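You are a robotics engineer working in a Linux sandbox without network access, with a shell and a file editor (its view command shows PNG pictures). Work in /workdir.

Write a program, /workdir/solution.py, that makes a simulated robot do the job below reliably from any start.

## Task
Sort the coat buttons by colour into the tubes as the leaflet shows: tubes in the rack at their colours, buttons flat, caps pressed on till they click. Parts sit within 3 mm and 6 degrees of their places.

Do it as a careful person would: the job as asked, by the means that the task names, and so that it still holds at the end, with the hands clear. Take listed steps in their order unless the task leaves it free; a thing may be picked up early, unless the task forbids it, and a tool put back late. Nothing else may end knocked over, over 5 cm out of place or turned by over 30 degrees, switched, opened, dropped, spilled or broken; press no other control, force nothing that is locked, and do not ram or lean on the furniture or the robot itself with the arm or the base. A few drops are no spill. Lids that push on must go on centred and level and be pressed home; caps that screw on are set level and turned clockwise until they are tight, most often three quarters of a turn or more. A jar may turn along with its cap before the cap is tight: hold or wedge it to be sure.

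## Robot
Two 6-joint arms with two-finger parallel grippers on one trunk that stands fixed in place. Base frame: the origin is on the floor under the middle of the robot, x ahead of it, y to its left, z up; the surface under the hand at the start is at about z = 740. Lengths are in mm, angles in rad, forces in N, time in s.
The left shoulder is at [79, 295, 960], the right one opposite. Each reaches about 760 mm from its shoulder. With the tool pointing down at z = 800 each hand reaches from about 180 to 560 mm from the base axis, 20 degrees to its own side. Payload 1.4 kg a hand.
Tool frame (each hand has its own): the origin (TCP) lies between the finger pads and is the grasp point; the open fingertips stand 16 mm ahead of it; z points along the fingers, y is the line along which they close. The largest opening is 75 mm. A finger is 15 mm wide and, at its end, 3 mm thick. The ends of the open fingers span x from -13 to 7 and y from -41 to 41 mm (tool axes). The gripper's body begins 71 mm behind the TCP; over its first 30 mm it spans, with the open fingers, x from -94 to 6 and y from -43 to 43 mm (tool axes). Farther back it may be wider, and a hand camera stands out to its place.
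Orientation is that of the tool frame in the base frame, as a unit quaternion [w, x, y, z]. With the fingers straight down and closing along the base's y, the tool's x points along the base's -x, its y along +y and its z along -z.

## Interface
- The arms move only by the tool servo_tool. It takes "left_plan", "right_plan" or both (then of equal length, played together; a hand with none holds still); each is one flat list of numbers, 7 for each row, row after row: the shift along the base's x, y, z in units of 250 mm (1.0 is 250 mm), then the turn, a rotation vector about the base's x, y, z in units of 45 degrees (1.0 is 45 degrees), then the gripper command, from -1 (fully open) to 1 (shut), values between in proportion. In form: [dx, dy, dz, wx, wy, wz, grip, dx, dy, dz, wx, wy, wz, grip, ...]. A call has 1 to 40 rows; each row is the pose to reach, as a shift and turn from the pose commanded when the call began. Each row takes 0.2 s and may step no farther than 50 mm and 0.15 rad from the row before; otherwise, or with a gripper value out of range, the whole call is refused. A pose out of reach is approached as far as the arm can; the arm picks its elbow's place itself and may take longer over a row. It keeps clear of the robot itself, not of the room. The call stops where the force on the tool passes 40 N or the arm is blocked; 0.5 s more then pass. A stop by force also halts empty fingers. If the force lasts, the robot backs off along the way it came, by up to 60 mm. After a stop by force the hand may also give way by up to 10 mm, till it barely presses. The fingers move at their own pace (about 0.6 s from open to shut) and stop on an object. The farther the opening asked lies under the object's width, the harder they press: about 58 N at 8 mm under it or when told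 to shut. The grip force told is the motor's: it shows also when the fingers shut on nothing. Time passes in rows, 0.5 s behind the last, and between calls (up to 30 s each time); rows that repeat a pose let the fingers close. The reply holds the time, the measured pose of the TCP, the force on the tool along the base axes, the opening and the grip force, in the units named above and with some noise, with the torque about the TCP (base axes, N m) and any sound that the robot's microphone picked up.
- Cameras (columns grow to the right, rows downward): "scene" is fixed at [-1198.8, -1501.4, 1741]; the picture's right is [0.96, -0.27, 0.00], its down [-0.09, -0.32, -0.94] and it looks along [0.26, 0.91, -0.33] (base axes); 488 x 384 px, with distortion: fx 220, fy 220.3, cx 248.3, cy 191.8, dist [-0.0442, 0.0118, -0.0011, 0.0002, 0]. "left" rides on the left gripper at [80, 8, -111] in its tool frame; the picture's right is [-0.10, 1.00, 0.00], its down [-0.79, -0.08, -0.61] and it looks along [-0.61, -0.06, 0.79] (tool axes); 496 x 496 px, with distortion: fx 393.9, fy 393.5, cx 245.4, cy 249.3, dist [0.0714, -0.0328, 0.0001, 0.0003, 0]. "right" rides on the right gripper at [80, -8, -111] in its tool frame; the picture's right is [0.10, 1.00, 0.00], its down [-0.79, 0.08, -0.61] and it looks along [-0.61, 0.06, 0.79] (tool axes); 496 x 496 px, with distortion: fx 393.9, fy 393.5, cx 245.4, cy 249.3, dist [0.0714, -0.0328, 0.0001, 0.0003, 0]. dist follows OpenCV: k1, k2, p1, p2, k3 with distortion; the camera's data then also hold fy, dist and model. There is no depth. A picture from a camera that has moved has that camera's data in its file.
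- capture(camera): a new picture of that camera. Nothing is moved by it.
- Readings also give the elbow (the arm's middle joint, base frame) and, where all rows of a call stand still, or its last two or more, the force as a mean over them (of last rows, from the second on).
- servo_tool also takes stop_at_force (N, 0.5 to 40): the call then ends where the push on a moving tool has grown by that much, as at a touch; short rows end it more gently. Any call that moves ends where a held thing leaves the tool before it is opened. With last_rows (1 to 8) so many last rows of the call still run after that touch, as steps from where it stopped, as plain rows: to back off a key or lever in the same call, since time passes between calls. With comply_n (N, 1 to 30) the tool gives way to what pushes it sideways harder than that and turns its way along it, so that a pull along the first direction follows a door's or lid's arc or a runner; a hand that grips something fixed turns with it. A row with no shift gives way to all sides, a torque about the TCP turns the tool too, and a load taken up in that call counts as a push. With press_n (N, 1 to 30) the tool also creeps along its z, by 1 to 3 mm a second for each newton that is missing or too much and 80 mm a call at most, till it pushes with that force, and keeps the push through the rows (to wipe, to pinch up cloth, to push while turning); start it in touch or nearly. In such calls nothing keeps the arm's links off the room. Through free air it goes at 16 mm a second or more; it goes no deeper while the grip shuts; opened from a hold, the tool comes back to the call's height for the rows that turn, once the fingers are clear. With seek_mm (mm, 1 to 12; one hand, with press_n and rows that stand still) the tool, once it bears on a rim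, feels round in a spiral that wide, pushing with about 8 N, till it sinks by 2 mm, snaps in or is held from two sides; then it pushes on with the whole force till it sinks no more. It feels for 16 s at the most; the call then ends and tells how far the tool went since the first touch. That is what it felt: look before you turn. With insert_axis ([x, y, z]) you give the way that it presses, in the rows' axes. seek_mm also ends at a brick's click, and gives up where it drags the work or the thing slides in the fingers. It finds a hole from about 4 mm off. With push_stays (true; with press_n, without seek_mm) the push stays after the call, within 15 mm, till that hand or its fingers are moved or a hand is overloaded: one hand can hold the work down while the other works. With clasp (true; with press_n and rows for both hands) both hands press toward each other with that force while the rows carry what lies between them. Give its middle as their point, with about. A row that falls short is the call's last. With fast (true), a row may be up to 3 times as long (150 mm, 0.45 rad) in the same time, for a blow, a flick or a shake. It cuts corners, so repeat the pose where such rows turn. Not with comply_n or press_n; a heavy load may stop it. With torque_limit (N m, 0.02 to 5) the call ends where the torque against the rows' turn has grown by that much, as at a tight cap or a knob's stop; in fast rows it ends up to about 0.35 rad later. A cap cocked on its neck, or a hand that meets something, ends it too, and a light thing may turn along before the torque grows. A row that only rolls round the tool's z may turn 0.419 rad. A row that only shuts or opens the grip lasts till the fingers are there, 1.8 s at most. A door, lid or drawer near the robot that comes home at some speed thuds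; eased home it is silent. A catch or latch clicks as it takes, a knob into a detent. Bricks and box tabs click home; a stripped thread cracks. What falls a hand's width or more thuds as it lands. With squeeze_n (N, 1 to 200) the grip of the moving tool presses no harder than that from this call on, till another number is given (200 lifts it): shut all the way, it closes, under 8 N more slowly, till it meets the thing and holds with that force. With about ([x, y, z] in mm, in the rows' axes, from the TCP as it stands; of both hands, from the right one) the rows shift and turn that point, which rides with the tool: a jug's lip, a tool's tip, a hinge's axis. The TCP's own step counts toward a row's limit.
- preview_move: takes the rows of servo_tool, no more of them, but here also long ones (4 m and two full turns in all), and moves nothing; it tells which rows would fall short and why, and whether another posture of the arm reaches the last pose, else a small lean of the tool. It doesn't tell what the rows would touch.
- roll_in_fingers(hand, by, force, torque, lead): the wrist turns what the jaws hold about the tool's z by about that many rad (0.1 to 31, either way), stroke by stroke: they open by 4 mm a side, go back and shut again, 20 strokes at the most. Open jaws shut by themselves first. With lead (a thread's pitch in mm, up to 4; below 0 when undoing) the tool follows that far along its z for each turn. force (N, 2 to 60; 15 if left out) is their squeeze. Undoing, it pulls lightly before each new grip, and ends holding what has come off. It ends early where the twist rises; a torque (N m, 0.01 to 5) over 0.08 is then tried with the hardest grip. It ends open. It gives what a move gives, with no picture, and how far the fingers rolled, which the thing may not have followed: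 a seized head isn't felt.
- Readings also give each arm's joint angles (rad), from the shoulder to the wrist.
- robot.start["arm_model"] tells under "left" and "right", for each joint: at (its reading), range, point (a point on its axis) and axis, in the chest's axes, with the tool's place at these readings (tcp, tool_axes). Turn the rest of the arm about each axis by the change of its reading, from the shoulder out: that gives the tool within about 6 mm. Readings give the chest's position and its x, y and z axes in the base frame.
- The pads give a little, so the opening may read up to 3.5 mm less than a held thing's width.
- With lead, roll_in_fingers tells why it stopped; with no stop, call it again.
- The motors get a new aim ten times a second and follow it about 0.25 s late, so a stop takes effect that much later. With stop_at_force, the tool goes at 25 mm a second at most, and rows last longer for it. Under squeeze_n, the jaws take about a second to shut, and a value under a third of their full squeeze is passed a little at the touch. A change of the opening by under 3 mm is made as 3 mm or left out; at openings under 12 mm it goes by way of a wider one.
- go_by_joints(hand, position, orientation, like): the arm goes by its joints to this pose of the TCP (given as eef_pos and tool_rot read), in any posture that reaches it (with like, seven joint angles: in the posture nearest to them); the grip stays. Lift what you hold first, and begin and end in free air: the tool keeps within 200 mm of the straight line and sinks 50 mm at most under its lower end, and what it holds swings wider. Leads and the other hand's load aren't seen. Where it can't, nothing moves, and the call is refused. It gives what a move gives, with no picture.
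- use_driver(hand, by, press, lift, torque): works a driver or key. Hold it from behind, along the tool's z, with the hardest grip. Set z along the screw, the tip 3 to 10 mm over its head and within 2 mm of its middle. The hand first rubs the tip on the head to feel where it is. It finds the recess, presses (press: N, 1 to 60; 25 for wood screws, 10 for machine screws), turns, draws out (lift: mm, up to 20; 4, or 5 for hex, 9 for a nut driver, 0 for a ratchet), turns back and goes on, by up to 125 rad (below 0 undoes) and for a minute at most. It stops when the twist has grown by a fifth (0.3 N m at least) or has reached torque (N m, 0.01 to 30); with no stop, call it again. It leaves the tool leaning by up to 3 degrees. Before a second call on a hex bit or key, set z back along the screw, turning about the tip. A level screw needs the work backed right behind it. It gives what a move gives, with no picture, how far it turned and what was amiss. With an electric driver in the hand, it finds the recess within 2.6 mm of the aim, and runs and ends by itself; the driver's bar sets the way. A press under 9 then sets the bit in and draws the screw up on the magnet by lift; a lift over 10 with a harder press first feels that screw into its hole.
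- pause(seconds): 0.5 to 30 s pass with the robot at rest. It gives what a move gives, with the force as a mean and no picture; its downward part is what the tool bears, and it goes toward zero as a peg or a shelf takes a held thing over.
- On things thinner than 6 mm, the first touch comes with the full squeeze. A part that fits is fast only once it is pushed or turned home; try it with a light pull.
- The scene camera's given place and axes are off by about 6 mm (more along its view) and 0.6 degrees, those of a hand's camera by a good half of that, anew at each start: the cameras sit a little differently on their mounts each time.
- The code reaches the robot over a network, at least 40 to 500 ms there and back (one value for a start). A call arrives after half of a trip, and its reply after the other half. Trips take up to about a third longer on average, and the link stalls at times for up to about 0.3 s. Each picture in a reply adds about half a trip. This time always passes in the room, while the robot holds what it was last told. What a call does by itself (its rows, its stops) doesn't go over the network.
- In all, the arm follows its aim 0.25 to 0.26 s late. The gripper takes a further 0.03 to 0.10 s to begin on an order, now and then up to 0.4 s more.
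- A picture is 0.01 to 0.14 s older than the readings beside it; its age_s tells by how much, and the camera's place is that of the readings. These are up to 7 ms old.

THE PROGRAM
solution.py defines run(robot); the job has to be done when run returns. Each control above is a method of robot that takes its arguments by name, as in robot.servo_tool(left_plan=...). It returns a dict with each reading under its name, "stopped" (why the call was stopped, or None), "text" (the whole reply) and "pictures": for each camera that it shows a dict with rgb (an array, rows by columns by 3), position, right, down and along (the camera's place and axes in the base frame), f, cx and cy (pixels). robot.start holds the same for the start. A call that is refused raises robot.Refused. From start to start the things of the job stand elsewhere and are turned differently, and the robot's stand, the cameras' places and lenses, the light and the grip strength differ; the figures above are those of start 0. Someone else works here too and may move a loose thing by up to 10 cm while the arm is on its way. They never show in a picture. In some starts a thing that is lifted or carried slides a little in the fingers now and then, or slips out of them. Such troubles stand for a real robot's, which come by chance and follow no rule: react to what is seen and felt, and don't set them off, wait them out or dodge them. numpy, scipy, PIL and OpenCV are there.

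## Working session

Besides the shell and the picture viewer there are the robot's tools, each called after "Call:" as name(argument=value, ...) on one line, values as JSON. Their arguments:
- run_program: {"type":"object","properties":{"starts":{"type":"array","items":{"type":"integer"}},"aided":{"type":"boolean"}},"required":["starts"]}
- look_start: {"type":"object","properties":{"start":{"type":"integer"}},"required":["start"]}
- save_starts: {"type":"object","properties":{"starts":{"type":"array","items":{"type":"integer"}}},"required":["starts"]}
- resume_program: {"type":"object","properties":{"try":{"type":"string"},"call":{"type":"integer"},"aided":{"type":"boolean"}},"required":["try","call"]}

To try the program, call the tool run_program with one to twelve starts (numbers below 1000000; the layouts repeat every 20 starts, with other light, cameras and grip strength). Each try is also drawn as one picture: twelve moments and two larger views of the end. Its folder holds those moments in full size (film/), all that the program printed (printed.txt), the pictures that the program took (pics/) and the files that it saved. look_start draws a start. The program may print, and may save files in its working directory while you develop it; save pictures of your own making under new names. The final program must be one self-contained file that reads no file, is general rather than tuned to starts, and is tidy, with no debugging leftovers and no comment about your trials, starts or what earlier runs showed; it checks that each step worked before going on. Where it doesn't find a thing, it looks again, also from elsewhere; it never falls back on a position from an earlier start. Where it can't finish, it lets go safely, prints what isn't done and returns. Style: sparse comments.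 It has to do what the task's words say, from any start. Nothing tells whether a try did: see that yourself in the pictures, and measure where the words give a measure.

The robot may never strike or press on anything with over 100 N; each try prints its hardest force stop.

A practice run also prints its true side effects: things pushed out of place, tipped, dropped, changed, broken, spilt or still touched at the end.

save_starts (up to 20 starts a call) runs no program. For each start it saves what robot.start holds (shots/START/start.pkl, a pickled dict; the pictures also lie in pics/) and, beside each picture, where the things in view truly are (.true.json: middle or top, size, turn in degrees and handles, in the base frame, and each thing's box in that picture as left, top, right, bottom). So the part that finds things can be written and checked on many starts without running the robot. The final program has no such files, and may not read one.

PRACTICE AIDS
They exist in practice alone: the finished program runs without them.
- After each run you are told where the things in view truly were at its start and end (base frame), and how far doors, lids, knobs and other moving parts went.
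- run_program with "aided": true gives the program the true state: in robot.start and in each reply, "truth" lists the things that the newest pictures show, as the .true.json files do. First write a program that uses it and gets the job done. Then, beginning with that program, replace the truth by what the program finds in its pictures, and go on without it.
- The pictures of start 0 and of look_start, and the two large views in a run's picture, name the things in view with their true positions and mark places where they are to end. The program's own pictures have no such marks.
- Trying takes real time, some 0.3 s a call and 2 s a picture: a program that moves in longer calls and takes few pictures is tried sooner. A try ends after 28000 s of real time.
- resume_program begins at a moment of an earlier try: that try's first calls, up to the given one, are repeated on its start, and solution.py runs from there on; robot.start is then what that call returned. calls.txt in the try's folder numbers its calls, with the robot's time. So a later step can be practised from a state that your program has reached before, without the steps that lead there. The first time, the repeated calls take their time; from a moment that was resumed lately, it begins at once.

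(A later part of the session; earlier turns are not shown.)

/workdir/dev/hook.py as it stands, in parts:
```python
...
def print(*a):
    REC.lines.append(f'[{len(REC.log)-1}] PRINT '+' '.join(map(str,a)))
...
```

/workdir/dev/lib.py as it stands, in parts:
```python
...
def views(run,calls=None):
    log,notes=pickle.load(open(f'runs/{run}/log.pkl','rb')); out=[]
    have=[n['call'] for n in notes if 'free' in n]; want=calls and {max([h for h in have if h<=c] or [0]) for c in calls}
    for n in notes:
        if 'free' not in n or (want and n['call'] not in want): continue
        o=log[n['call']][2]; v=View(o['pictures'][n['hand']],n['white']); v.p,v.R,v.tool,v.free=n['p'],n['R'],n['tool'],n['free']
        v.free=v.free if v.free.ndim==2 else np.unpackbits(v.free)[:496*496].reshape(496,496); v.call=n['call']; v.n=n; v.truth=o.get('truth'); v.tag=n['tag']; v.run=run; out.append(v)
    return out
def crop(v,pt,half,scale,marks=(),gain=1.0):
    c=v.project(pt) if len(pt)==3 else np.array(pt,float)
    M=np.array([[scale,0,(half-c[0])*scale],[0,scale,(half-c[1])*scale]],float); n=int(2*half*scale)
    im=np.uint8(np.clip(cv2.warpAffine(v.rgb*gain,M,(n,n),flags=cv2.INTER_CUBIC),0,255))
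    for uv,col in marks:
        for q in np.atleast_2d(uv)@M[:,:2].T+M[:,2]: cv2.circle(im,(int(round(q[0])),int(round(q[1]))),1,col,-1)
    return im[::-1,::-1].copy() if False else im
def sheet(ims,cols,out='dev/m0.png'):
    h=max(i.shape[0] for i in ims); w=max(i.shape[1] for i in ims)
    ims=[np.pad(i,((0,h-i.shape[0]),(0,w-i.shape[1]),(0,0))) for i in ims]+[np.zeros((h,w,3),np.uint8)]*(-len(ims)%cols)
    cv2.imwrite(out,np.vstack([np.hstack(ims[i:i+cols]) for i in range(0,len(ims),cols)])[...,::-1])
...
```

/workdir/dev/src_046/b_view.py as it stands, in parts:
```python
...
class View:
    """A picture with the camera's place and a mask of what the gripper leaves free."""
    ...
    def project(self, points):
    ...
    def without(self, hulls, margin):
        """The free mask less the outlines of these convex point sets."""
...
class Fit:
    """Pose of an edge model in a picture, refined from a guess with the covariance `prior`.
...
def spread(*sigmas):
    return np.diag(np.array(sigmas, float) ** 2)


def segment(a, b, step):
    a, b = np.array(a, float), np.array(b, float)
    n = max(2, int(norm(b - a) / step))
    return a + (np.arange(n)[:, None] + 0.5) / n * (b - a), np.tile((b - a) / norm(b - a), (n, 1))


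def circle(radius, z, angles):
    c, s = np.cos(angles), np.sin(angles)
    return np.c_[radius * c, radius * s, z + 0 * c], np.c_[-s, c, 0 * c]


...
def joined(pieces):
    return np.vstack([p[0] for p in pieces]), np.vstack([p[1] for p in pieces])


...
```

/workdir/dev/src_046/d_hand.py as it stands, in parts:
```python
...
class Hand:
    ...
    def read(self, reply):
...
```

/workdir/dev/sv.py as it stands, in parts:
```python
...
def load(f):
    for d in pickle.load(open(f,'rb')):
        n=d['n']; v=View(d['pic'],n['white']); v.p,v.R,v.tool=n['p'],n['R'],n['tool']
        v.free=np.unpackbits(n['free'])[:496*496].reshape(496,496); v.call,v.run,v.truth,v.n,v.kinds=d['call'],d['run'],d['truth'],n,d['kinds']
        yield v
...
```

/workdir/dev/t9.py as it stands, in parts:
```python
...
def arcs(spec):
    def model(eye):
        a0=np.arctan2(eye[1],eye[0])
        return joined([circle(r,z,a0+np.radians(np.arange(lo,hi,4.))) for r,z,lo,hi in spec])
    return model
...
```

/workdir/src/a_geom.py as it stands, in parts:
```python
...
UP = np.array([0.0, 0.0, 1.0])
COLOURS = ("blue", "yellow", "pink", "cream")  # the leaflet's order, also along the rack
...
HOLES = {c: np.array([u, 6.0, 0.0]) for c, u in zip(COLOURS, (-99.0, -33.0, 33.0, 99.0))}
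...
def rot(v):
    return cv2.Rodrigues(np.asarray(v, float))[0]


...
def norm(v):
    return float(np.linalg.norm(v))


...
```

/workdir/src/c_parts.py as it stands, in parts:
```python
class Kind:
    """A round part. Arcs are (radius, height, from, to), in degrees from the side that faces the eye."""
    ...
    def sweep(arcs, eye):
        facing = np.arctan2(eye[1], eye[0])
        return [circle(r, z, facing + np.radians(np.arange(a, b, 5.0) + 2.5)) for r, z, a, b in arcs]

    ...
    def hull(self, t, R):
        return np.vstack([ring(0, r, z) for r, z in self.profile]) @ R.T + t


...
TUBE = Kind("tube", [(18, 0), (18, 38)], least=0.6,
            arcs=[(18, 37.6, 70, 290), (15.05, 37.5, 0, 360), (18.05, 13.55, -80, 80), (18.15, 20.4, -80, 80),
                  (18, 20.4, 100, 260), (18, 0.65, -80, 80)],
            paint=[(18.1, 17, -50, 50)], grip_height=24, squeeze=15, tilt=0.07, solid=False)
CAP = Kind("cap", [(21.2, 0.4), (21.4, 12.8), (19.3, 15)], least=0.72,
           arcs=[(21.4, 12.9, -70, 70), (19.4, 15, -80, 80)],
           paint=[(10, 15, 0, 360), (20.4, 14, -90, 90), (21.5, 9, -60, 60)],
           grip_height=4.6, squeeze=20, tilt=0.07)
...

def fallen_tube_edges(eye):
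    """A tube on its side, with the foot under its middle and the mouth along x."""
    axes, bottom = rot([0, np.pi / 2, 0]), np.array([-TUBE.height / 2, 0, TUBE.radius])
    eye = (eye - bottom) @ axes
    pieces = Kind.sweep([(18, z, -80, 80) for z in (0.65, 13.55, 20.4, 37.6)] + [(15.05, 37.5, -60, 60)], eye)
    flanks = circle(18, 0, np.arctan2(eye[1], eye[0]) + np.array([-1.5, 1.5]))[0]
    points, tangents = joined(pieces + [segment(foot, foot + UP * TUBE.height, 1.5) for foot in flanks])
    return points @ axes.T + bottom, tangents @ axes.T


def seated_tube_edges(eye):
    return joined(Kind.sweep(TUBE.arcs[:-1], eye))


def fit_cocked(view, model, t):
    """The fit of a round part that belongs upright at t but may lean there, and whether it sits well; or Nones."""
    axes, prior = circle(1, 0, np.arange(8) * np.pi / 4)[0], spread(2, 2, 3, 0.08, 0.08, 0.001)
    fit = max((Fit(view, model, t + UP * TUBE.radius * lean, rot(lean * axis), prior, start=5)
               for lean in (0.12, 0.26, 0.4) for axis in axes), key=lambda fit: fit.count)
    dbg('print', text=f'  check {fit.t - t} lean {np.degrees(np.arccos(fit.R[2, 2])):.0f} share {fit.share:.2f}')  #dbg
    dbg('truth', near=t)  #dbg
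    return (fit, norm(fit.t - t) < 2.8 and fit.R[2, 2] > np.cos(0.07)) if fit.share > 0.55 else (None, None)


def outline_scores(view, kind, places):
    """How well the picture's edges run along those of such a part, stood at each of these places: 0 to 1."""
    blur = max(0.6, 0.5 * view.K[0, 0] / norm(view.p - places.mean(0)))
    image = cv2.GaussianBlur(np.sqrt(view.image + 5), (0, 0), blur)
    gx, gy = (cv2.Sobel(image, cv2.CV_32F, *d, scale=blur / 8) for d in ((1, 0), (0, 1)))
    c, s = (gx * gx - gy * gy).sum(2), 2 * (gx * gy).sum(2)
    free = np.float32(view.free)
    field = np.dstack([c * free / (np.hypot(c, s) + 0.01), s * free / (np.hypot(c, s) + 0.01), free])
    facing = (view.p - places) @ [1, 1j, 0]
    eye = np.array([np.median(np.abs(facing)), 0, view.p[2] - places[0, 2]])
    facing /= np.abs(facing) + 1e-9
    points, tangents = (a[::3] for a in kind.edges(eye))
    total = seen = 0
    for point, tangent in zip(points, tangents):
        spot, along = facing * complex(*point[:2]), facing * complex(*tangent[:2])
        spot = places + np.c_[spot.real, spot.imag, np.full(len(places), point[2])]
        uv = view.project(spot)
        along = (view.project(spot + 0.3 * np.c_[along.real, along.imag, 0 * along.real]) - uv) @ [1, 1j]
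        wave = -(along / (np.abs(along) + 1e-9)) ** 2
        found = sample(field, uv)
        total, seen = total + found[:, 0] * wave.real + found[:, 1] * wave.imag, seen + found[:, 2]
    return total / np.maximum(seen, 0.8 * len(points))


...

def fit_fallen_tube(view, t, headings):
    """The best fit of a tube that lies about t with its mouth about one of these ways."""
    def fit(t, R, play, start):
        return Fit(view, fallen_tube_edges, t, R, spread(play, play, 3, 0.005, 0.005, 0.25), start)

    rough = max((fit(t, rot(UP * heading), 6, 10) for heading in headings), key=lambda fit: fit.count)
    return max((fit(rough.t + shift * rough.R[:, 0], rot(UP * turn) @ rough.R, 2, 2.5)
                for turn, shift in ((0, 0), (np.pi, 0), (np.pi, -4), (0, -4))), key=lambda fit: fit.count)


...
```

Call:
run_program(starts=[1,2,7], aided=true)

```text
start 1: the program ran to its end; ended at 4272 s after 3468 calls; force stops 0; side effects: none; picture: runs/050_start1/film.png
truly, at the start (base frame, mm): tube rack middle [380.0, 105.0, 752.0], turned 67.0 degrees; blue-banded tube middle [462.0, -172.0, 763.0], turned -108.0 degrees; coat button middle [357.0, 449.0, 747.0], turned -33.0 degrees; coat button middle [447.0, 399.0, 747.0], turned -84.0 degrees; coat button middle [305.0, 337.0, 747.0], turned -85.0 degrees; coat button middle [332.0, 392.0, 747.0], turned -46.0 degrees; coat button middle [424.0, 340.0, 747.0], turned -5.0 degrees; coat button middle [303.0, 448.0, 747.0], turned -31.0 degrees; coat button middle [388.0, 397.0, 747.0], turned -42.0 degrees; coat button middle [477.0, 345.0, 747.0], turned -43.0 degrees; cream-banded tube middle [393.0, -150.0, 763.0], turned -108.0 degrees; coat button middle [419.0, 454.0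, 747.0], turned -66.0 degrees; coat button middle [365.0, 336.0, 747.0], turned -87.0 degrees; tube cap middle [372.0, -218.0, 751.0], turned -108.0 degrees; tube cap middle [509.0, -261.0, 751.0], turned -108.0 degrees; tube cap middle [303.0, -196.0, 751.0], turned -108.0 degrees
truly, at the end (base frame, mm): tube rack middle [377.0, 105.0, 752.0], turned 66.0 degrees; blue-banded tube middle [332.0, 16.0, 771.0], turned -69.0 degrees; coat button middle [333.0, 16.0, 759.0], turned -89.0 degrees; coat button middle [360.0, 41.0, 767.0], turned 178.0 degrees; yellow-banded tube middle [358.0, 78.0, 771.0], turned -106.0 degrees; coat button middle [331.0, 51.0, 767.0], turned -17.0 degrees; pink-banded tube middle [384.0, 133.0, 776.0], turned -77.0 degrees; cream-banded tube middle [411.0, 198.0, 771.0], turned -61.0 degrees; coat button middle [412.0, 197.0, 759.0], turned -105.0 degrees; coat button middle [433.0, 224.0, 767.0], turned -112.0 degrees; tube cap middle [413.0, -57.0, 747.0], turned 113.0 degrees; tube cap middle [358.0, 78.0, 788.0], turned -178.0 degrees; tube cap middle [303.0, -196.0, 751.0], turned -108.0 degrees; tube cap middle [272.0, 100.0, 747.0], turned -119.0 degrees; leaflet middle [646.0, 173.0, 873.0], turned -90.0 degrees; coat button tray middle [390.0, 396.0, 746.0], turned -88.0 degrees

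start 2: the program ran to its end; ended at 5454 s after 3618 calls; force stops 0; side effects: none; picture: runs/050_start2/film.png
truly, at the start (base frame, mm): tube rack middle [507.0, 105.0, 752.0], turned -24.0 degrees; blue-banded tube middle [557.0, -127.0, 763.0], turned -73.0 degrees; coat button middle [432.0, 399.0, 747.0], turned -5.0 degrees; coat button middle [535.0, 397.0, 747.0], turned -56.0 degrees; coat button middle [438.0, 276.0, 747.0], turned -57.0 degrees; yellow-banded tube middle [419.0, -169.0, 763.0], turned -73.0 degrees; coat button middle [533.0, 463.0, 747.0], turned -14.0 degrees; coat button middle [436.0, 337.0, 747.0], turned -18.0 degrees; coat button middle [384.0, 373.0, 747.0], turned -4.0 degrees; coat button middle [586.0, 362.0, 747.0], turned -16.0 degrees; cream-banded tube middle [488.0, -148.0, 763.0], turned -73.0 degrees; coat button middle [484.0, 432.0, 747.0], turned -38.0 degrees; tube cap middle [509.0, -216.0, 751.0], turned -73.0 degrees; tube cap middle [440.0, -237.0, 751.0], turned -73.0 degrees; tube tray middle [533.0, -172.0, 746.0], turned -73.0 degrees; coat button tray middle [485.0, 367.0, 746.0], turned -60.0 degrees
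truly, at the end (base frame, mm): tube rack middle [507.0, 105.0, 752.0], turned -24.0 degrees; blue-banded tube middle [415.0, 148.0, 777.0], turned -46.0 degrees; coat button middle [438.0, 276.0, 747.0], turned -57.0 degrees; yellow-banded tube middle [486.0, 123.0, 777.0], turned -55.0 degrees; pink-banded tube middle [535.0, 99.0, 777.0], turned -16.0 degrees; cream-banded tube middle [594.0, 76.0, 777.0], turned -52.0 degrees; tube cap middle [509.0, -216.0, 751.0], turned -73.0 degrees; tube cap middle [647.0, -174.0, 751.0], turned -73.0 degrees; tube cap middle [440.0, -236.0, 751.0], turned -73.0 degrees; tube cap middle [578.0, -195.0, 751.0], turned -73.0 degrees; coat button tray middle [485.0, 367.0, 746.0], turned -60.0 degrees

start 7: the program ran to its end; ended at 5855 s after 3898 calls; force stops 0; side effects: tube yellow on the floor; picture: runs/050_start7/film.png
truly, at the start (base frame, mm): tube rack middle [359.0, 63.0, 752.0], turned 49.0 degrees; blue-banded tube middle [396.0, -165.0, 763.0], turned -91.0 degrees; coat button middle [348.0, 392.0, 747.0], turned -40.0 degrees; coat button middle [431.0, 332.0, 747.0], turned -91.0 degrees; coat button middle [283.0, 286.0, 747.0], turned -91.0 degrees; yellow-banded tube middle [252.0, -162.0, 763.0], turned -91.0 degrees; coat button middle [467.0, 387.0, 747.0], turned -48.0 degrees; coat button middle [316.0, 338.0, 747.0], turned -53.0 degrees; coat button middle [401.0, 276.0, 747.0], turned -12.0 degrees; pink-banded tube middle [468.0, -166.0, 763.0], turned -91.0 degrees; coat button middle [294.0, 397.0, 747.0], turned -38.0 degrees; coat button middle [373.0, 337.0, 747.0], turned -48.0 degrees; coat button middle [454.0, 274.0, 747.0], turned -50.0 degrees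; cream-banded tube middle [324.0, -163.0, 763.0], turned -91.0 degrees; coat button middle [410.0, 390.0, 747.0], turned -72.0 degrees; coat button middle [342.0, 279.0, 747.0], turned -94.0 degrees
truly, at the end (base frame, mm): tube rack middle [347.0, 70.0, 752.0], turned 45.0 degrees; blue-banded tube middle [273.0, 4.0, 771.0], turned -56.0 degrees; coat button middle [274.0, 4.0, 759.0], turned -115.0 degrees; coat button middle [300.0, 54.0, 767.0], turned 83.0 degrees; pink-banded tube middle [366.0, 98.0, 771.0], turned -57.0 degrees; coat button middle [367.0, 98.0, 759.0], turned 5.0 degrees; coat button middle [454.0, 274.0, 747.0], turned -50.0 degrees; cream-banded tube middle [417.0, 144.0, 776.0], turned -78.0 degrees; tube cap middle [342.0, -63.0, 747.0], turned 93.0 degrees; tube cap middle [467.0, -237.0, 751.0], turned -91.0 degrees; tube cap middle [335.0, 99.0, 785.0], turned -116.0 degrees; tube cap middle [395.0, -236.0, 751.0], turned -91.0 degrees; coat button tray middle [374.0, 335.0, 746.0], turned -95.0 degrees; leaflet middle [642.0, 90.0, 873.0], turned -90.0 degrees; tube tray middle [360.0, -200.0, 746.0], turned -91.0 degrees
```

```bash
cd /workdir; for s in 1 2 7; do echo "== $s"; grep -E "DROP|PRINT|check|stray|no plan" runs/050_start$s/dbg.txt | cut -c1-170 | awk '{k=$0; sub(/^\[[0-9]+\] */,"",k); if (k!=p) print; p=k}' | grep -v "share 0.[0-4]" | head -48; done
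```

```text
== 1
[88] DROP blue tube from [-4.6 -6.2  1.8] -> [  0.4 -16.3  18.6] t2
[101]   check [-0.5 -0.0  0.3] lean 1 share 0.96
[129] DROP yellow tube from [-4.1 -0.5  3.9] -> [  7.7 -11.3  12.3] t18; [-63.1 -10.7   7.3] t0
[200]   check [-0.5  0.4 -0.1] lean 1 share 0.88
[223] DROP pink tube from [ 5.2 -1.6 55.0] -> [ -4.7 -11.6  12.6] t56
[224] PRINT Trouble: the pink tube slipped out of the fingers
[286]   stray blue tube [324.4  17.3 752.3] False
[289]   stray blue tube [324.5  17.4 752.2] False
[292]   stray blue tube [325.1  17.8 752.5] False
[292]   stray yellow tube [350.6  79.2 752.5] False
[296]   stray yellow tube [349.9  78.4 751.5] False
[360] PRINT Trouble: no loose pink tube is to be seen within reach
[421]   stray blue tube [324.0  16.3 751.9] False
[424]   stray blue tube [324.6  17.0 751.9] False
[427]   stray yellow tube [350.4  78.1 752.5] False
[430]   stray yellow tube [350.1  78.0 751.7] False
[493] PRINT Trouble: no loose pink tube is to be seen within reach
[554]   stray blue tube [324.1  16.1 751.8] False
[557]   stray blue tube [324.9  16.5 752.2] False
[560]   stray blue tube [324.9  16.7 752.3] False
[560]   stray yellow tube [350.5  78.1 752.2] False
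[563]   stray yellow tube [350.5  77.8 751.9] False
[627] PRINT Trouble: no loose pink tube is to be seen within reach
[688]   stray blue tube [324.5  15.8 752.2] False
[691]   stray blue tube [325.4  16.4 752.1] False
[694]   stray yellow tube [351.1  77.8 752.2] False
[694]   stray blue tube [325.6  16.6 752.3] False
[698]   stray blue tube [325.0  16.3 751.5] False
[698]   stray yellow tube [350.5  77.5 751.6] False
[761] PRINT Trouble: no loose pink tube is to be seen within reach
[822] DROP cream tube from [-2.7 -2.1  7.1] -> [ 5.0 -9.9  7.3] t0; [-68.1 -11.4  13.3] t56
[823] PRINT Trouble: the cream tube slipped out of the fingers
[828]   check [-0.4  0.2  0.0] lean 1 share 0.81
[870] DROP blue button from [ 34.7 -19.5   9.4] -> [ 41.1 -30.5 -23.2] t0
[871] PRINT Trouble: the blue button slipped out of the fingers
[882] PRINT Trouble: the blue button is not in its tube
[970] DROP yellow button from [-32.5  -8.6   8.4] -> [-29.9   4.4 -23.1] t0; [-26.9 -25.8 -23.1] t0; [-60.8  -9.7 -31.1] t0
[971] PRINT Trouble: the yellow button slipped out of the fingers
[981] PRINT Trouble: the yellow button is not in its tube
[1063] DROP cream button from [ 32.4 -11.5   8.9] -> [ 36.4 -19.1 -23.0] t0
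[1064] PRINT Trouble: the cream button slipped out of the fingers
[1074] PRINT Trouble: the cream button is not in its tube
[1146] DROP blue cap from [-5.8 -3.1 22.9] -> [-49.0 -30.7 -29.5] t129
[1147] PRINT Trouble: the blue cap slipped out of the fingers
[1308] PRINT Trouble: the blue cap does not go into its place
[1472] PRINT Trouble: the blue cap does not go into its place
[1625] PRINT Trouble: the blue cap does not go into its place
[1770] PRINT Trouble: the blue cap does not go into its place
== 2
[109] DROP blue tube from [ 1.9  0.9 50.9] -> [-4.6 -4.6 12.2] t36
[110] PRINT Trouble: the blue tube slipped out of the fingers
[246] PRINT Trouble: no loose blue tube is to be seen within reach
[380] PRINT Trouble: no loose blue tube is to be seen within reach
[514] PRINT Trouble: no loose blue tube is to be seen within reach
[648] PRINT Trouble: no loose blue tube is to be seen within reach
[753] DROP yellow tube from [-0.9 -0.9 48.3] -> [ 3.5  1.3 13.2] t55; [-71.5  -4.2  13.2] t36
[754] PRINT Trouble: the yellow tube slipped out of the fingers
[889] PRINT Trouble: no loose yellow tube is to be seen within reach
[1032] PRINT Trouble: no loose yellow tube is to be seen within reach
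[1167] PRINT Trouble: no loose yellow tube is to be seen within reach
[1300] PRINT Trouble: no loose yellow tube is to be seen within reach
[1397] DROP pink tube from [ 7.6 -1.2 13.4] -> [-7.9 -1.0 13.0] t33; [-63.3   1.0  13.0] t57
[1398] PRINT Trouble: the pink tube slipped out of the fingers
[1532] PRINT Trouble: no loose pink tube is to be seen within reach
[1667] PRINT Trouble: no loose pink tube is to be seen within reach
[1800] PRINT Trouble: no loose pink tube is to be seen within reach
[1935] PRINT Trouble: no loose pink tube is to be seen within reach
[1964] DROP cream tube from [ 5.9 -1.8 12.3] -> [-8.2  0.2 12.8] t34; [-74.5  -0.4  12.8] t33
[1965] PRINT Trouble: the cream tube slipped out of the fingers
[2100] PRINT Trouble: no loose cream tube is to be seen within reach
[2106]   check [0.2 0.0 8.1] lean 32 share 0.58
[2276] PRINT Trouble: no loose cream tube is to be seen within reach
[2409] PRINT Trouble: no loose cream tube is to be seen within reach
[2544] PRINT Trouble: no loose cream tube is to be seen within reach
[2677] PRINT Trouble: no loose blue tube is to be seen within reach
[2811] PRINT Trouble: no loose blue tube is to be seen within reach
[2945] PRINT Trouble: no loose yellow tube is to be seen within reach
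[3079] PRINT Trouble: no loose yellow tube is to be seen within reach
[3213] PRINT Trouble: no loose pink tube is to be seen within reach
[3347] PRINT Trouble: no loose pink tube is to be seen within reach
[3481] PRINT Trouble: no loose cream tube is to be seen within reach
[3616] PRINT Trouble: no loose cream tube is to be seen within reach
[3618] PRINT Not done: the blue tube is not in the rack; the yellow tube is not in the rack; the pink tube is not in the rack; the cream tube is not in the rack; the blue
== 7
[91] DROP blue tube from [-1.8  0.7  8.4] -> [ 3.2 -9.1  7.2] t0
[92] PRINT Trouble: the blue tube slipped out of the fingers
[96]   check [-0.4  0.5  0.1] lean 0 share 0.87
[125] DROP yellow tube from [4.2 3.6 9.8] -> [ 4.9  5.8 17.7] t10; [-62.8  10.5   6.7] t0
[126] PRINT Trouble: the yellow tube slipped out of the fingers
[197]   stray blue tube [262.3   8.7 753.2] False
[201]   stray blue tube [262.9   8.4 752.7] False
[204]   stray blue tube [262.1   8.3 752.4] False
[207]   stray blue tube [262.7   8.0 752.3] False
[271] PRINT Trouble: no loose yellow tube is to be seen within reach
[331]   stray blue tube [261.6   7.1 752.5] False
[334]   stray blue tube [262.3   7.6 752.5] False
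[337]   stray blue tube [261.9   7.1 752.5] False
[404] PRINT Trouble: no loose yellow tube is to be seen within reach
[465]   stray blue tube [261.8   7.4 752.3] False
[468]   stray blue tube [261.8   8.0 751.8] False
[471]   stray blue tube [262.3   7.8 752.4] False
[474]   stray blue tube [261.8   7.9 751.9] False
[539] PRINT Trouble: no loose yellow tube is to be seen within reach
[599]   stray blue tube [261.9   7.4 752.2] False
[602]   stray blue tube [262.6   7.9 752.2] False
[605]   stray blue tube [262.6   7.9 752.4] False
[672] PRINT Trouble: no loose yellow tube is to be seen within reach
[701] DROP pink tube from [3.3 0.0 6.3] -> [ -4.0 -14.5  13.1] t47
[702] PRINT Trouble: the pink tube slipped out of the fingers
[765]   stray blue tube [262.2   7.1 752.4] False
[768]   stray blue tube [262.9   7.8 752.3] False
[771]   stray blue tube [262.3   7.4 752.2] False
[838] PRINT Trouble: no loose pink tube is to be seen within reach
[899]   stray blue tube [262.3   7.1 752.5] False
[902]   stray blue tube [262.8   7.3 752.2] False
[905]   stray blue tube [262.5   7.2 752.2] False
[972] PRINT Trouble: no loose pink tube is to be seen within reach
[1033]   stray blue tube [262.4   7.3 752.3] False
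[1036]   stray blue tube [262.6   7.5 751.8] False
[1039]   stray blue tube [262.8   7.5 752.2] False
[1105] PRINT Trouble: no loose pink tube is to be seen within reach
[1166]   stray blue tube [262.1   6.9 752.0] False
[1169]   stray blue tube [262.9   7.6 752.0] False
[1173]   stray blue tube [262.1   7.5 751.9] False
[1176]   stray blue tube [262.8   7.5 752.3] False
[1240] PRINT Trouble: no loose pink tube is to be seen within reach
[1263] DROP cream tube from [-4.2  4.3 49.0] -> [  7.5 -17.7  12.2] t64; [-64.5 -12.9  13.2] t33
[1264] PRINT Trouble: the cream tube slipped out of the fingers
[1325]   stray blue tube [262.0   7.4 752.1] False
[1328]   stray blue tube [262.8   7.6 752.2] False
[1331]   stray blue tube [262.7   7.5 752.3] False
[1398] PRINT Trouble: no loose cream tube is to be seen within reach
```

```bash
cd /workdir && for s in 1 7; do echo "== $s"; grep -E "DROP (.*) (cap|button)|HEARD|fallen|stand up|PRINT.*cap|check.*share 0.[5-9]" runs/050_start$s/dbg.txt | cut -c1-150 | awk '{k=$0; sub(/^\[[0-9]+\] */,"",k); if (k!=p) print; p=k}' | awk -F'[][]' '$2>1146 || s==7' s=$s | grep -v "fallen? .*share 0.[0-5]" | head -36; done
python3 - <<'E'
import pickle,numpy as np
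log,notes=pickle.load(open('/workdir/runs/050_start7/log.pkl','rb'))
last=None
for i,(n,kw,o) in enumerate(log):
    for t in o.get('truth',[]) or []:
        if 'yellow' in t['name']:
            k=(tuple(np.round(np.array(t['centre'])/4)),round(t['tilt']/5))
            if k!=last and i>120: print(i,t['centre'],t['tilt'])
            last=k; seen=i
print('last seen',seen, t)
E
```

```text
== 1
[1147] PRINT Trouble: the blue cap slipped out of the fingers
[1308] PRINT Trouble: the blue cap does not go into its place
[1816] DROP yellow cap from [ 3.6 -0.7 14.5] -> 
[1817] PRINT Trouble: the yellow cap slipped out of the fingers
[1911] HEARD heard: snap
[1976] DROP cream cap from [-2.7  3.1  6.3] -> [-36.2  56.6 -43.1] t180
[1977] PRINT Trouble: the cream cap slipped out of the fingers
[2143] PRINT Trouble: the cream cap does not go into its place
[2727]   fallen? [399.2 125.9 743.7] share 0.66 seen 0.59
[2860]   fallen? [399.4 125.7 743.4] share 0.65 seen 0.60
[2988] PRINT Trouble: the blue cap does not go into its place
[3285] PRINT Trouble: the cream cap does not go into its place
[3468] PRINT Not done: the pink tube is not in the rack; the pink tube has 0 of its 1 buttons; the blue cap has not clicked; the pink cap has not clic
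== 7
[96]   check [-0.4  0.5  0.1] lean 0 share 0.87
[141] HEARD heard: thud, thud
[1372]   fallen? [331.5  31.7 744.0] share 0.68 seen 0.34
[1839] DROP blue button from [16.2  9.3 19.2] -> [ 58.2   4.6 -23.0] t180
[1855]   check [-0.5 -0.4 -0.1] lean 0 share 0.88
[1898]   check [-0.4  0.1 -0.1] lean 0 share 0.88
[1936]   check [-0.4  0.4 -0.1] lean 0 share 0.92
[2043] DROP blue cap from [-3.2 -1.3 23.5] -> [-80.0 -33.3 -43.0] t180
[2044] PRINT Trouble: the blue cap slipped out of the fingers
[2175] PRINT Trouble: the blue cap does not go into its place
[2823]   check [ 0.1 -0.3 -0.5] lean 0 share 0.95
[2930]   fallen? [330.7  32.2 743.2] share 0.62 seen 0.33
[3126] DROP pink button from [ 3.3  0.4 19.5] -> [  6.0 -14.6 -30.8] t180; [-72.8   4.4 -22.8] t180
[3240] PRINT Trouble: the blue cap does not go into its place
[3398] DROP pink cap from [-4.5  3.9 10.2] -> [-15.2   9.8  -5.3] t90
[3399] PRINT Trouble: the pink cap slipped out of the fingers
[3483] PRINT Trouble: no loose pink cap is to be seen within reach
[3898] PRINT Not done: the yellow tube is not in the rack; the cream tube is not in the rack; the yellow tube has 0 of its 1 buttons; the cream tube h
121 [333.0, 46.0, 792.0] 0
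123 [330.0, 40.0, 775.0] 17
124 [320.0, 54.0, 782.0] 10
127 [315.0, 50.0, 808.0] 11
128 [213.0, -437.0, 953.0] 10
129 [214.0, -437.0, 953.0] 10
133 [214.0, -438.0, 953.0] 10
141 [333.0, -898.0, 18.0] 90
142 [500.0, -987.0, 18.0] 90
last seen 142 {'name': 'tube tray', 'centre': [360.0, -200.0, 746.0], 'size': [160.0, 300.0, 12.0], 'yaw': -91.0, 'tilt': 0, 'foot_top_z': [740.0, 752.0]}
```

```bash
cd /workdir && cat > dev/t82.py <<'E'
exec(open('/workdir/dev/lib.py').read())
import time
out=[]
for run,lo,hi in (('050_start2',1966,2110),('050_start7',1264,1335),('050_start7',126,127),('050_start1',830,1100)):
    log,notes=pickle.load(open(f'runs/{run}/log.pkl','rb'))
    if lo==126: print('width',log[123][2]['right_width'],log[124][2]['right_width'],log[126][2]['right_width']); continue
    cs=[n['call'] for n in notes if n['tag']=='rack' and lo<=n['call']<=hi and n['share']>.65]; del log,notes
    for v in views(run,cs):
        t,R=v.n['rack']
        hidden=[CAP.hull(t+R@HOLES[c]-UP*12+UP*z,R) for c in COLOURS for z in (12,25)]
        f=Fit(v,rack_model,t,R,spread(2,2,2,.01,.01,.01),10,v.without(hidden,3))
        for c in COLOURS:
            hole=f.t+f.R@HOLES[c]-UP*12; uv=v.project(hole+UP*20)
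            tr=[x for x in v.truth if c+'-banded' in x['name'] and x['tilt']>8]
            if tr and not v.n['held'] and abs(uv[0]-248)<70 and 50<uv[1]<200 and norm(v.p-hole)<230:
                v.n=dict(held=None); v.truth=None if 0 else v.truth; out.append((v,hole,c,tr[0]['tilt']))
print(len(out)); pickle.dump([(v.rgb.astype(np.uint8),v.K,v.dist,v.p,v.R,v.free,h,c,t) for v,h,c,t in out],open('dev/lean.pkl','wb'))
E
python3 dev/t82.py
cat > dev/t83.py <<'E'
exec(open('/workdir/dev/lib.py').read())
import time
def model(eye):
    pieces=Kind.sweep(TUBE.arcs[:-1],eye)
    a=np.arccos(min(1,18/norm(eye[:2]))) if norm(eye[:2])>18 else 0
    if norm(eye[:2])>40:
        pieces+=[segment(f+UP*10,f+UP*38,1.5) for f in circle(18,0,np.arctan2(eye[1],eye[0])+np.array([-a,a]))[0]]
    return joined(pieces)
ims=[]
for rgb,K,dist,p,R,free,hole,c,tilt in pickle.load(open('dev/lean.pkl','rb'))[:20]:
    v=View(dict(rgb=rgb,f=K[0,0],fy=K[1,1],cx=K[0,2],cy=K[1,2],dist=dist),np.ones(3)); v.p,v.R,v.free=p,R,free
    t0=time.time(); fits=[]
    for lean in (0.12,0.26,0.42,0.6,0.8,1.05):
        for ax in circle(1,0,np.arange(12)*np.pi/6)[0]:
            Q=rot(lean*ax); way=np.cross(ax,UP)
            mid=hole+UP*(19+min(6,17*lean))+way*min(6.5,13*lean)
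            fits.append(Fit(v,model,mid-19*Q[:,2],Q,spread(3,3,3,.12,.12,.12),7))
    g=max(fits,key=lambda g:g.share); mid=g.t+19*g.R[:,2]-hole
    other=max(f.share for f in fits if f.R[:,2]@g.R[:,2]<.97)
    print(c,tilt,'-> lean %.0f share %.2f other %.2f'%(np.degrees(np.arccos(g.R[2,2])),g.share,other),mid,'%.1fs'%(time.time()-t0))
    P=model((v.p-g.t)@g.R)[0]@g.R.T+g.t
    ims.append(crop(v,hole+UP*22,72,2,[(v.project(P[::2]),(0,255,0))]))
sheet(ims,5)
E
python3 dev/t83.py
```

```text
width 44.2 3.5 3.5
15
cream 34 -> lean 34 share 0.76 other 0.65 [-3.64  2.99 24.96] 1.0s
cream 34 -> lean 34 share 0.81 other 0.56 [-3.8   2.86 25.37] 1.0s
blue 36 -> lean 35 share 0.78 other 0.46 [-3.   -2.61 24.8 ] 1.0s
blue 36 -> lean 43 share 0.74 other 0.65 [-3.6  -1.46 24.99] 1.0s
yellow 57 -> lean 56 share 0.66 other 0.38 [ 6.66 -1.2  25.14] 1.0s
yellow 57 -> lean 58 share 0.52 other 0.48 [ 0.81  4.4  24.55] 1.2s
pink 33 -> lean 33 share 0.81 other 0.53 [-3.82  1.72 24.85] 1.2s
pink 33 -> lean 33 share 0.73 other 0.57 [-3.8   1.86 24.98] 1.3s
cream 34 -> lean 34 share 0.78 other 0.58 [-3.69  3.23 25.24] 1.1s
cream 34 -> lean 34 share 0.78 other 0.53 [-3.81  2.81 25.37] 1.0s
cream 34 -> lean 34 share 0.75 other 0.65 [-3.69  3.12 25.13] 0.9s
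cream 34 -> lean 34 share 0.79 other 0.54 [-3.55  2.94 25.04] 0.9s
cream 34 -> lean 54 share 0.57 other 0.53 [-4.1   2.81 24.53] 0.9s
cream 64 -> lean 62 share 0.55 other 0.55 [ 4.37  0.26 24.98] 1.0s
cream 64 -> lean 32 share 0.34 other 0.33 [ 4.48  0.03 25.43] 1.0s
```

View /workdir/dev/m0.png

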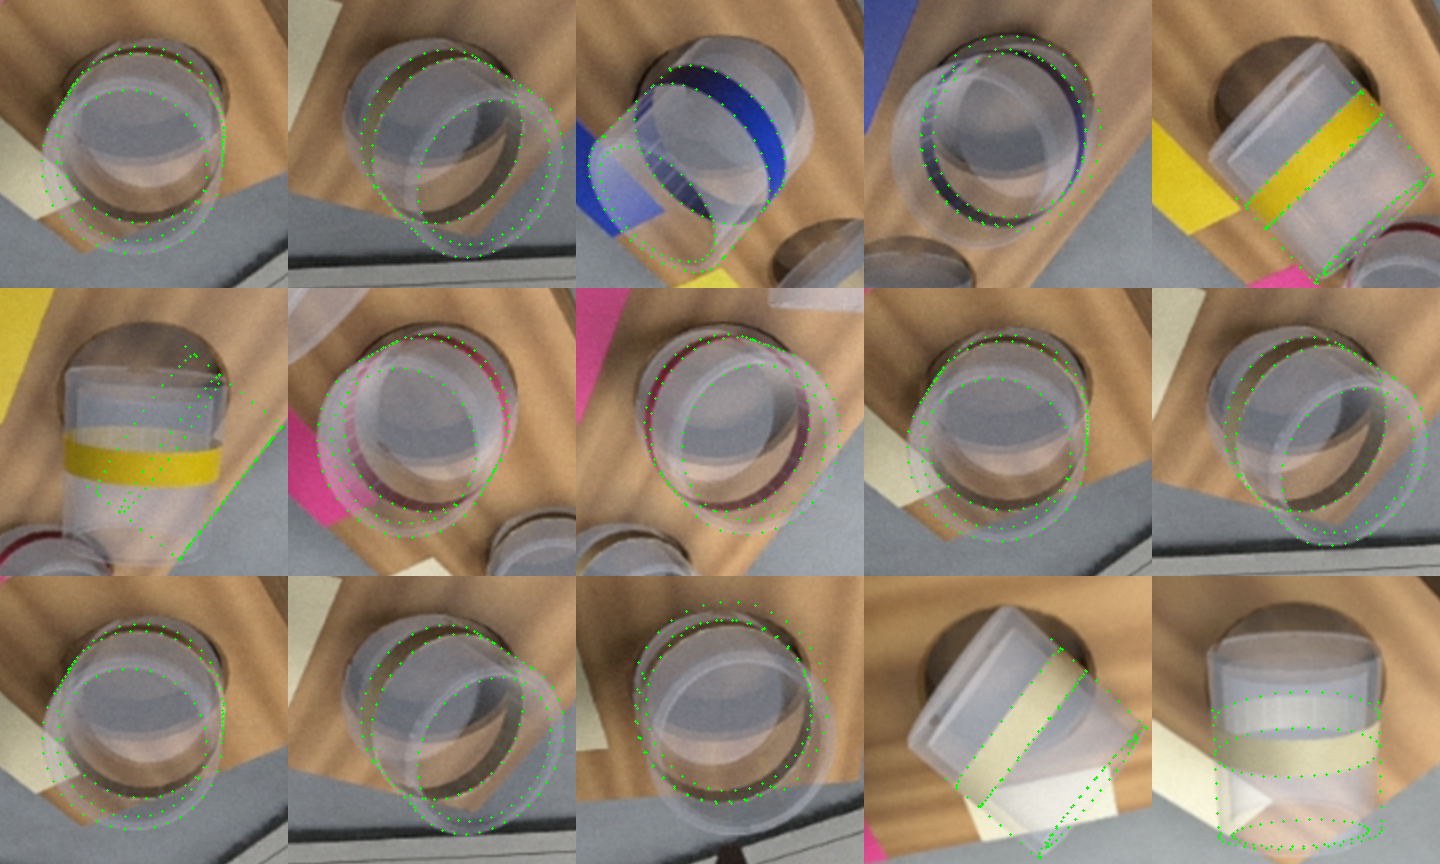

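```bash
cd /workdir && cat > /tmp/ed.py <<'E'
import sys,re; sys.path.insert(0,'/workdir/dev')
from sub import sub
s=open('/workdir/src/c_parts.py').read()
a,b=s.index('def fallen_tube_edges('),s.index('def outline_scores(')
s=s[:a]+'''def seated_tube_edges(eye):
    return joined(Kind.sweep(TUBE.arcs[:-1], eye))


def tube_side_edges(eye):
    pieces = Kind.sweep([(18, z, -80, 80) for z in (0.65, 13.55, 20.4, 37.6)] + [(15.05, 37.5, -60, 60)], eye)
    flanks = circle(18, 0, np.arctan2(eye[1], eye[0]) + np.array([-1.5, 1.5]))[0]
    return joined(pieces + [segment(foot, foot + UP * TUBE.height, 1.5) for foot in flanks])


def leaning_tube_edges(eye):
    return seated_tube_edges(eye) if eye[2] > 0.7 * norm(eye[:2]) else tube_side_edges(eye)


def fallen_tube_edges(eye):
    """A tube on its side, with the foot under its middle and the mouth along x."""
    axes, bottom = rot([0, np.pi / 2, 0]), np.array([-TUBE.height / 2, 0, TUBE.radius])
    points, tangents = tube_side_edges((eye - bottom) @ axes)
    return points @ axes.T + bottom, tangents @ axes.T


'''+s[b:]
s=s.replace('''def fit_fallen_tube(''','''def fit_leaning_tube(view, hole):
    """The best fit of a tube that has its foot in this hole and leans on the hole's edge."""
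    def fit(lean, way):
        R = rot(lean * np.cross(UP, way))
        foot = hole + UP * min(6, 17 * lean) + way * min(5.5, 10 * lean) + (UP - R[:, 2]) * TUBE.height / 2
        return Fit(view, leaning_tube_edges, foot, R, spread(2, 2, 2, 0.1, 0.1, 0.1), start=7)

    ways = circle(1, 0, np.arange(16) * np.pi / 8)[0]
    return max((fit(lean, way) for lean in (0.22, 0.42, 0.6, 0.8, 0.98, 1.12) for way in ways), key=lambda fit: fit.share)


def fit_fallen_tube(''')
open('/workdir/src/c_parts.py','w').write(s)
E
python3 /tmp/ed.py
cat > dev/t83.py <<'E'
exec(open('/workdir/dev/lib.py').read())
import time
ims=[]
for rgb,K,dist,p,R,free,hole,c,tilt in pickle.load(open('dev/lean.pkl','rb'))[:20]:
    v=View(dict(rgb=rgb,f=K[0,0],fy=K[1,1],cx=K[0,2],cy=K[1,2],dist=dist),np.ones(3)); v.p,v.R,v.free=p,R,free
    t0=time.time(); g=fit_leaning_tube(v,hole)
    tight=Fit(v,seated_tube_edges,hole,np.eye(3),spread(0.7,0.7,0.4,0.015,0.015,0.001),2.5)
    print(c,tilt,'-> lean %.0f share %.2f tight %.2f'%(np.degrees(np.arccos(g.R[2,2])),g.share,tight.share),g.t+38*g.R[:,2]-hole-UP*38,'%.1fs'%(time.time()-t0))
E
python3 dev/t83.py
```

```text
cream 34 -> lean 32 share 0.64 tight 0.38 [-11.13  10.18   3.58] 1.4s
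cream 34 -> lean 34 share 0.80 tight 0.19 [-11.84   9.68   2.99] 1.1s
blue 36 -> lean 36 share 0.77 tight 0.14 [-12.14  -8.82   2.61] 1.3s
blue 36 -> lean 43 share 0.74 tight 0.22 [-16.66  -1.09   0.86] 1.1s
yellow 57 -> lean 56 share 0.72 tight 0.13 [20.95 -0.11 -0.48] 1.1s
yellow 57 -> lean 58 share 0.63 tight 0.20 [23.5  -1.67 -4.45] 1.2s
pink 33 -> lean 33 share 0.77 tight 0.18 [-13.02   6.17   2.91] 1.1s
pink 33 -> lean 33 share 0.73 tight 0.23 [-13.19   6.08   2.93] 1.2s
cream 34 -> lean 31 share 0.64 tight 0.38 [-11.24  10.34   3.88] 1.1s
cream 34 -> lean 34 share 0.78 tight 0.17 [-12.     9.66   3.13] 1.2s
cream 34 -> lean 34 share 0.75 tight 0.38 [-11.62   9.86   2.74] 1.2s
cream 34 -> lean 34 share 0.79 tight 0.17 [-11.76   9.67   2.92] 1.2s
cream 34 -> lean 34 share 0.79 tight 0.33 [-11.73   9.88   2.8 ] 1.2s
cream 64 -> lean 63 share 0.60 tight 0.10 [20.95  0.64 -4.35] 1.2s
cream 64 -> lean 61 share 0.57 tight 0.08 [22.34 -0.25 -4.88] 1.3s
```

```bash
cd /workdir && grep -n "fit_cocked\|see_in_place\|is_capped\|is_seated\|fit_leaning" src/*.py && sed -n '/def inspect/,/def press_approach/p' src/e_job.py
```

```text
src/c_parts.py:181:def fit_leaning_tube(view, hole):
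src/e_job.py:699:    def see_in_place(self, hand, colour, model, height, attempts):
src/e_job.py:703:            found = rack and fit_cocked(view, model, self.hole(colour, rack) + UP * height)
src/e_job.py:708:    def is_seated(self, hand, colour, attempts):
src/e_job.py:710:        tube, upright = self.see_in_place(hand, colour, seated_tube_edges, 0, attempts)
src/e_job.py:714:                tube, upright = self.see_in_place(hand, colour, seated_tube_edges, 0, range(3))
src/e_job.py:719:        if not (again and self.is_seated(self.easiest(self.hole(colour))[0], colour, (1, 2))):
src/e_job.py:723:            if not self.is_seated(hand, colour, range(3)):
src/e_job.py:753:        tube, upright = fit_cocked(view, seated_tube_edges, self.hole(colour, rack))
src/e_job.py:785:    def is_capped(self, hand, colour):
src/e_job.py:787:        cap, level = self.see_in_place(hand, colour, CAP.edges, CAP_SEAT, (1, 2))
src/e_job.py:795:        if not (again and self.is_capped(self.easiest(self.hole(colour))[0], colour)):
    def inspect(self, hand, colour, attempt):
        """A view of a tube's place and the rack's pose in it: from where the hand is, then from elsewhere."""
        if attempt:
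            view = self.view_from(hand, self.hole(colour) + UP * 20, 190, 0.4, swing=0.5 * (-1) ** attempt)
        else:
            view = hand.look()
        rack = view and self.see_rack(hand, view, covered=[colour])
        if view and not rack:
            self.find_rack(hand)
        return view, rack

    def see_in_place(self, hand, colour, model, height, attempts):
        """The fit of a part at this height over a hole's floor, and whether it sits well; or Nones."""
        for attempt in attempts:
            view, rack = self.inspect(hand, colour, attempt)
            found = rack and fit_cocked(view, model, self.hole(colour, rack) + UP * height)
            if found and found[0]:
                return found
        return None, None

    def is_seated(self, hand, colour, attempts):
        """Whether a tube stands upright in this hole; one that leans there is nudged first."""
        tube, upright = self.see_in_place(hand, colour, seated_tube_edges, 0, attempts)
        for reach in (5.0, 5.5, 6.5):
            if tube and not upright:
                self.stir(hand, colour, reach)
                tube, upright = self.see_in_place(hand, colour, seated_tube_edges, 0, range(3))
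        return upright

    def put_tube(self, colour):
        again = (self.put_tube, colour) in self.failures  # a tube that was lost may have fallen into its hole
        if not (again and self.is_seated(self.easiest(self.hole(colour))[0], colour, (1, 2))):
            hand = self.pick(TUBE, colour, self.hole(colour))
            self.fit_in(hand, colour, depth=8, least=5, within=2.0)
            self.let_go(hand)
            if not self.is_seated(hand, colour, range(3)):
                raise Trouble(f"the {colour} tube does not stand in its hole")
        self.in_rack[colour] = 0

    def has_landed(self, hand, colour, attempts):
        """Whether one more button lies flat in a tube, by the height at which holes show; None if that is unclear."""
        before = self.in_rack[colour]
        for attempt in attempts:
            view, rack = self.inspect(hand, colour, attempt)
            if rack:
                floor = self.see_tube(hand, view, colour, rack).t + UP * TUBE_FLOOR
                old = find_holes(view, floor + UP * BUTTON.height * (before - 1))[0] if before else 0
                new = find_holes(view, floor + UP * BUTTON.height * before)[0]
                dbg('print', text=f'  count {before + 1} {np.array([old, new]) * 100} attempt {attempt}')  #dbg
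                dbg('truth', near=self.hole(colour))  #dbg
                if new > max(0.09, old * (1.2 if attempt else 0.7)):
                    return True
                if attempt and old > max(0.12, 1.5 * new):
                    return False
        return None

    def stir(self, hand, colour, reach):
        """Move the shut fingertips round in a tube's mouth: that rights the tube, and lays a button on edge flat."""
        top, middle = self.hole(colour) + UP * TUBE.height, np.array([-2.5, 0, 5.5])
        R = self.attitude_near(hand, top - UP * 10, 0.3, elbow=0.55)
        self.travel(hand, top + UP * 35 - R @ middle, R)
        view, rack = self.inspect(hand, colour, 0)
        if not rack:
            return
        p = self.hole(colour, rack) + UP * TUBE.height - R @ middle
        tube, upright = fit_cocked(view, seated_tube_edges, self.hole(colour, rack))
        entry = tube.t + tube.R[:, 2] * TUBE.height - R @ middle if tube and not upright else p
        hand.jaws(0, rows=5, squeeze_n=20)
        self.come_down(hand, entry + UP * 14, R, within=1.5, height=2.5)
        miss = self.sink(hand, entry, R, depth=0, within=1.5, newtons=1.5)
        for ahead, aside in ((0, 1.4), (1, 0), (0, -1.4), (-1, 0), (0, 0)):
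            shift = rot(UP * heading_of(R)) @ [reach * ahead, reach * aside, max(0, miss[2] - 1)]
            for _ in range(3):
                if norm(hand.miss(p + shift, R)) > 1.2:
                    self.step(hand, p + shift, R)
            dbg('print', text=f'  stir {hand.miss(p, R) @ rot(UP * heading_of(R))} touch {hand.touch():.1f}')  #dbg
        hand.relax()
        self.lift(hand)
        hand.jaws(40)

    def put_button(self, colour):
        hand = self.pick(BUTTON, colour, self.hole(colour) + UP * TUBE.height)
        fitted = self.attempt(self.fit_in, hand, colour, depth=4, least=-1.5, within=1.7)
        over_tube = norm((hand.pose()[0] - self.hole(colour))[:2]) < 30
        if fitted:
            self.let_go(hand)
        landed = not hand.held and self.has_landed(hand, colour, range(0 if fitted else 1, 4))
        for reach in (4.0, 5.0, 5.5):
            if landed is None and over_tube:
                self.attempt(self.stir, hand, colour, reach)
                landed = self.has_landed(hand, colour, range(1, 4))
        if landed is None and fitted:
            self.doubts.append(f"a {colour} button was not seen lying flat in its tube")
        elif not landed:
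            raise Trouble(f"the {colour} button is not in its tube")
        self.in_rack[colour] += 1

    def is_capped(self, hand, colour):
        """Whether a cap sits level on this tube; one that is cocked there is noted as a loose one."""
        cap, level = self.see_in_place(hand, colour, CAP.edges, CAP_SEAT, (1, 2))
        if cap and not level:
            self.loose.insert(0, Part(CAP, colour, cap.t, cap.R))
            self.loose[0].sightings = 2
        return level

    def put_cap(self, colour):
        again = (self.put_cap, colour) in self.failures
        if not (again and self.is_capped(self.easiest(self.hole(colour))[0], colour)):
            hand = self.pick(CAP, colour, self.hole(colour) + UP * CAP_SEAT)
            hand.heard = ""
            self.fit_in(hand, colour, depth=6, least=3.5, within=4.0)
            self.let_go(hand)
            if "snap" in hand.heard:
                self.clicked.add(colour)
        self.capped.add(colour)

    def press_approach(self, top):
```

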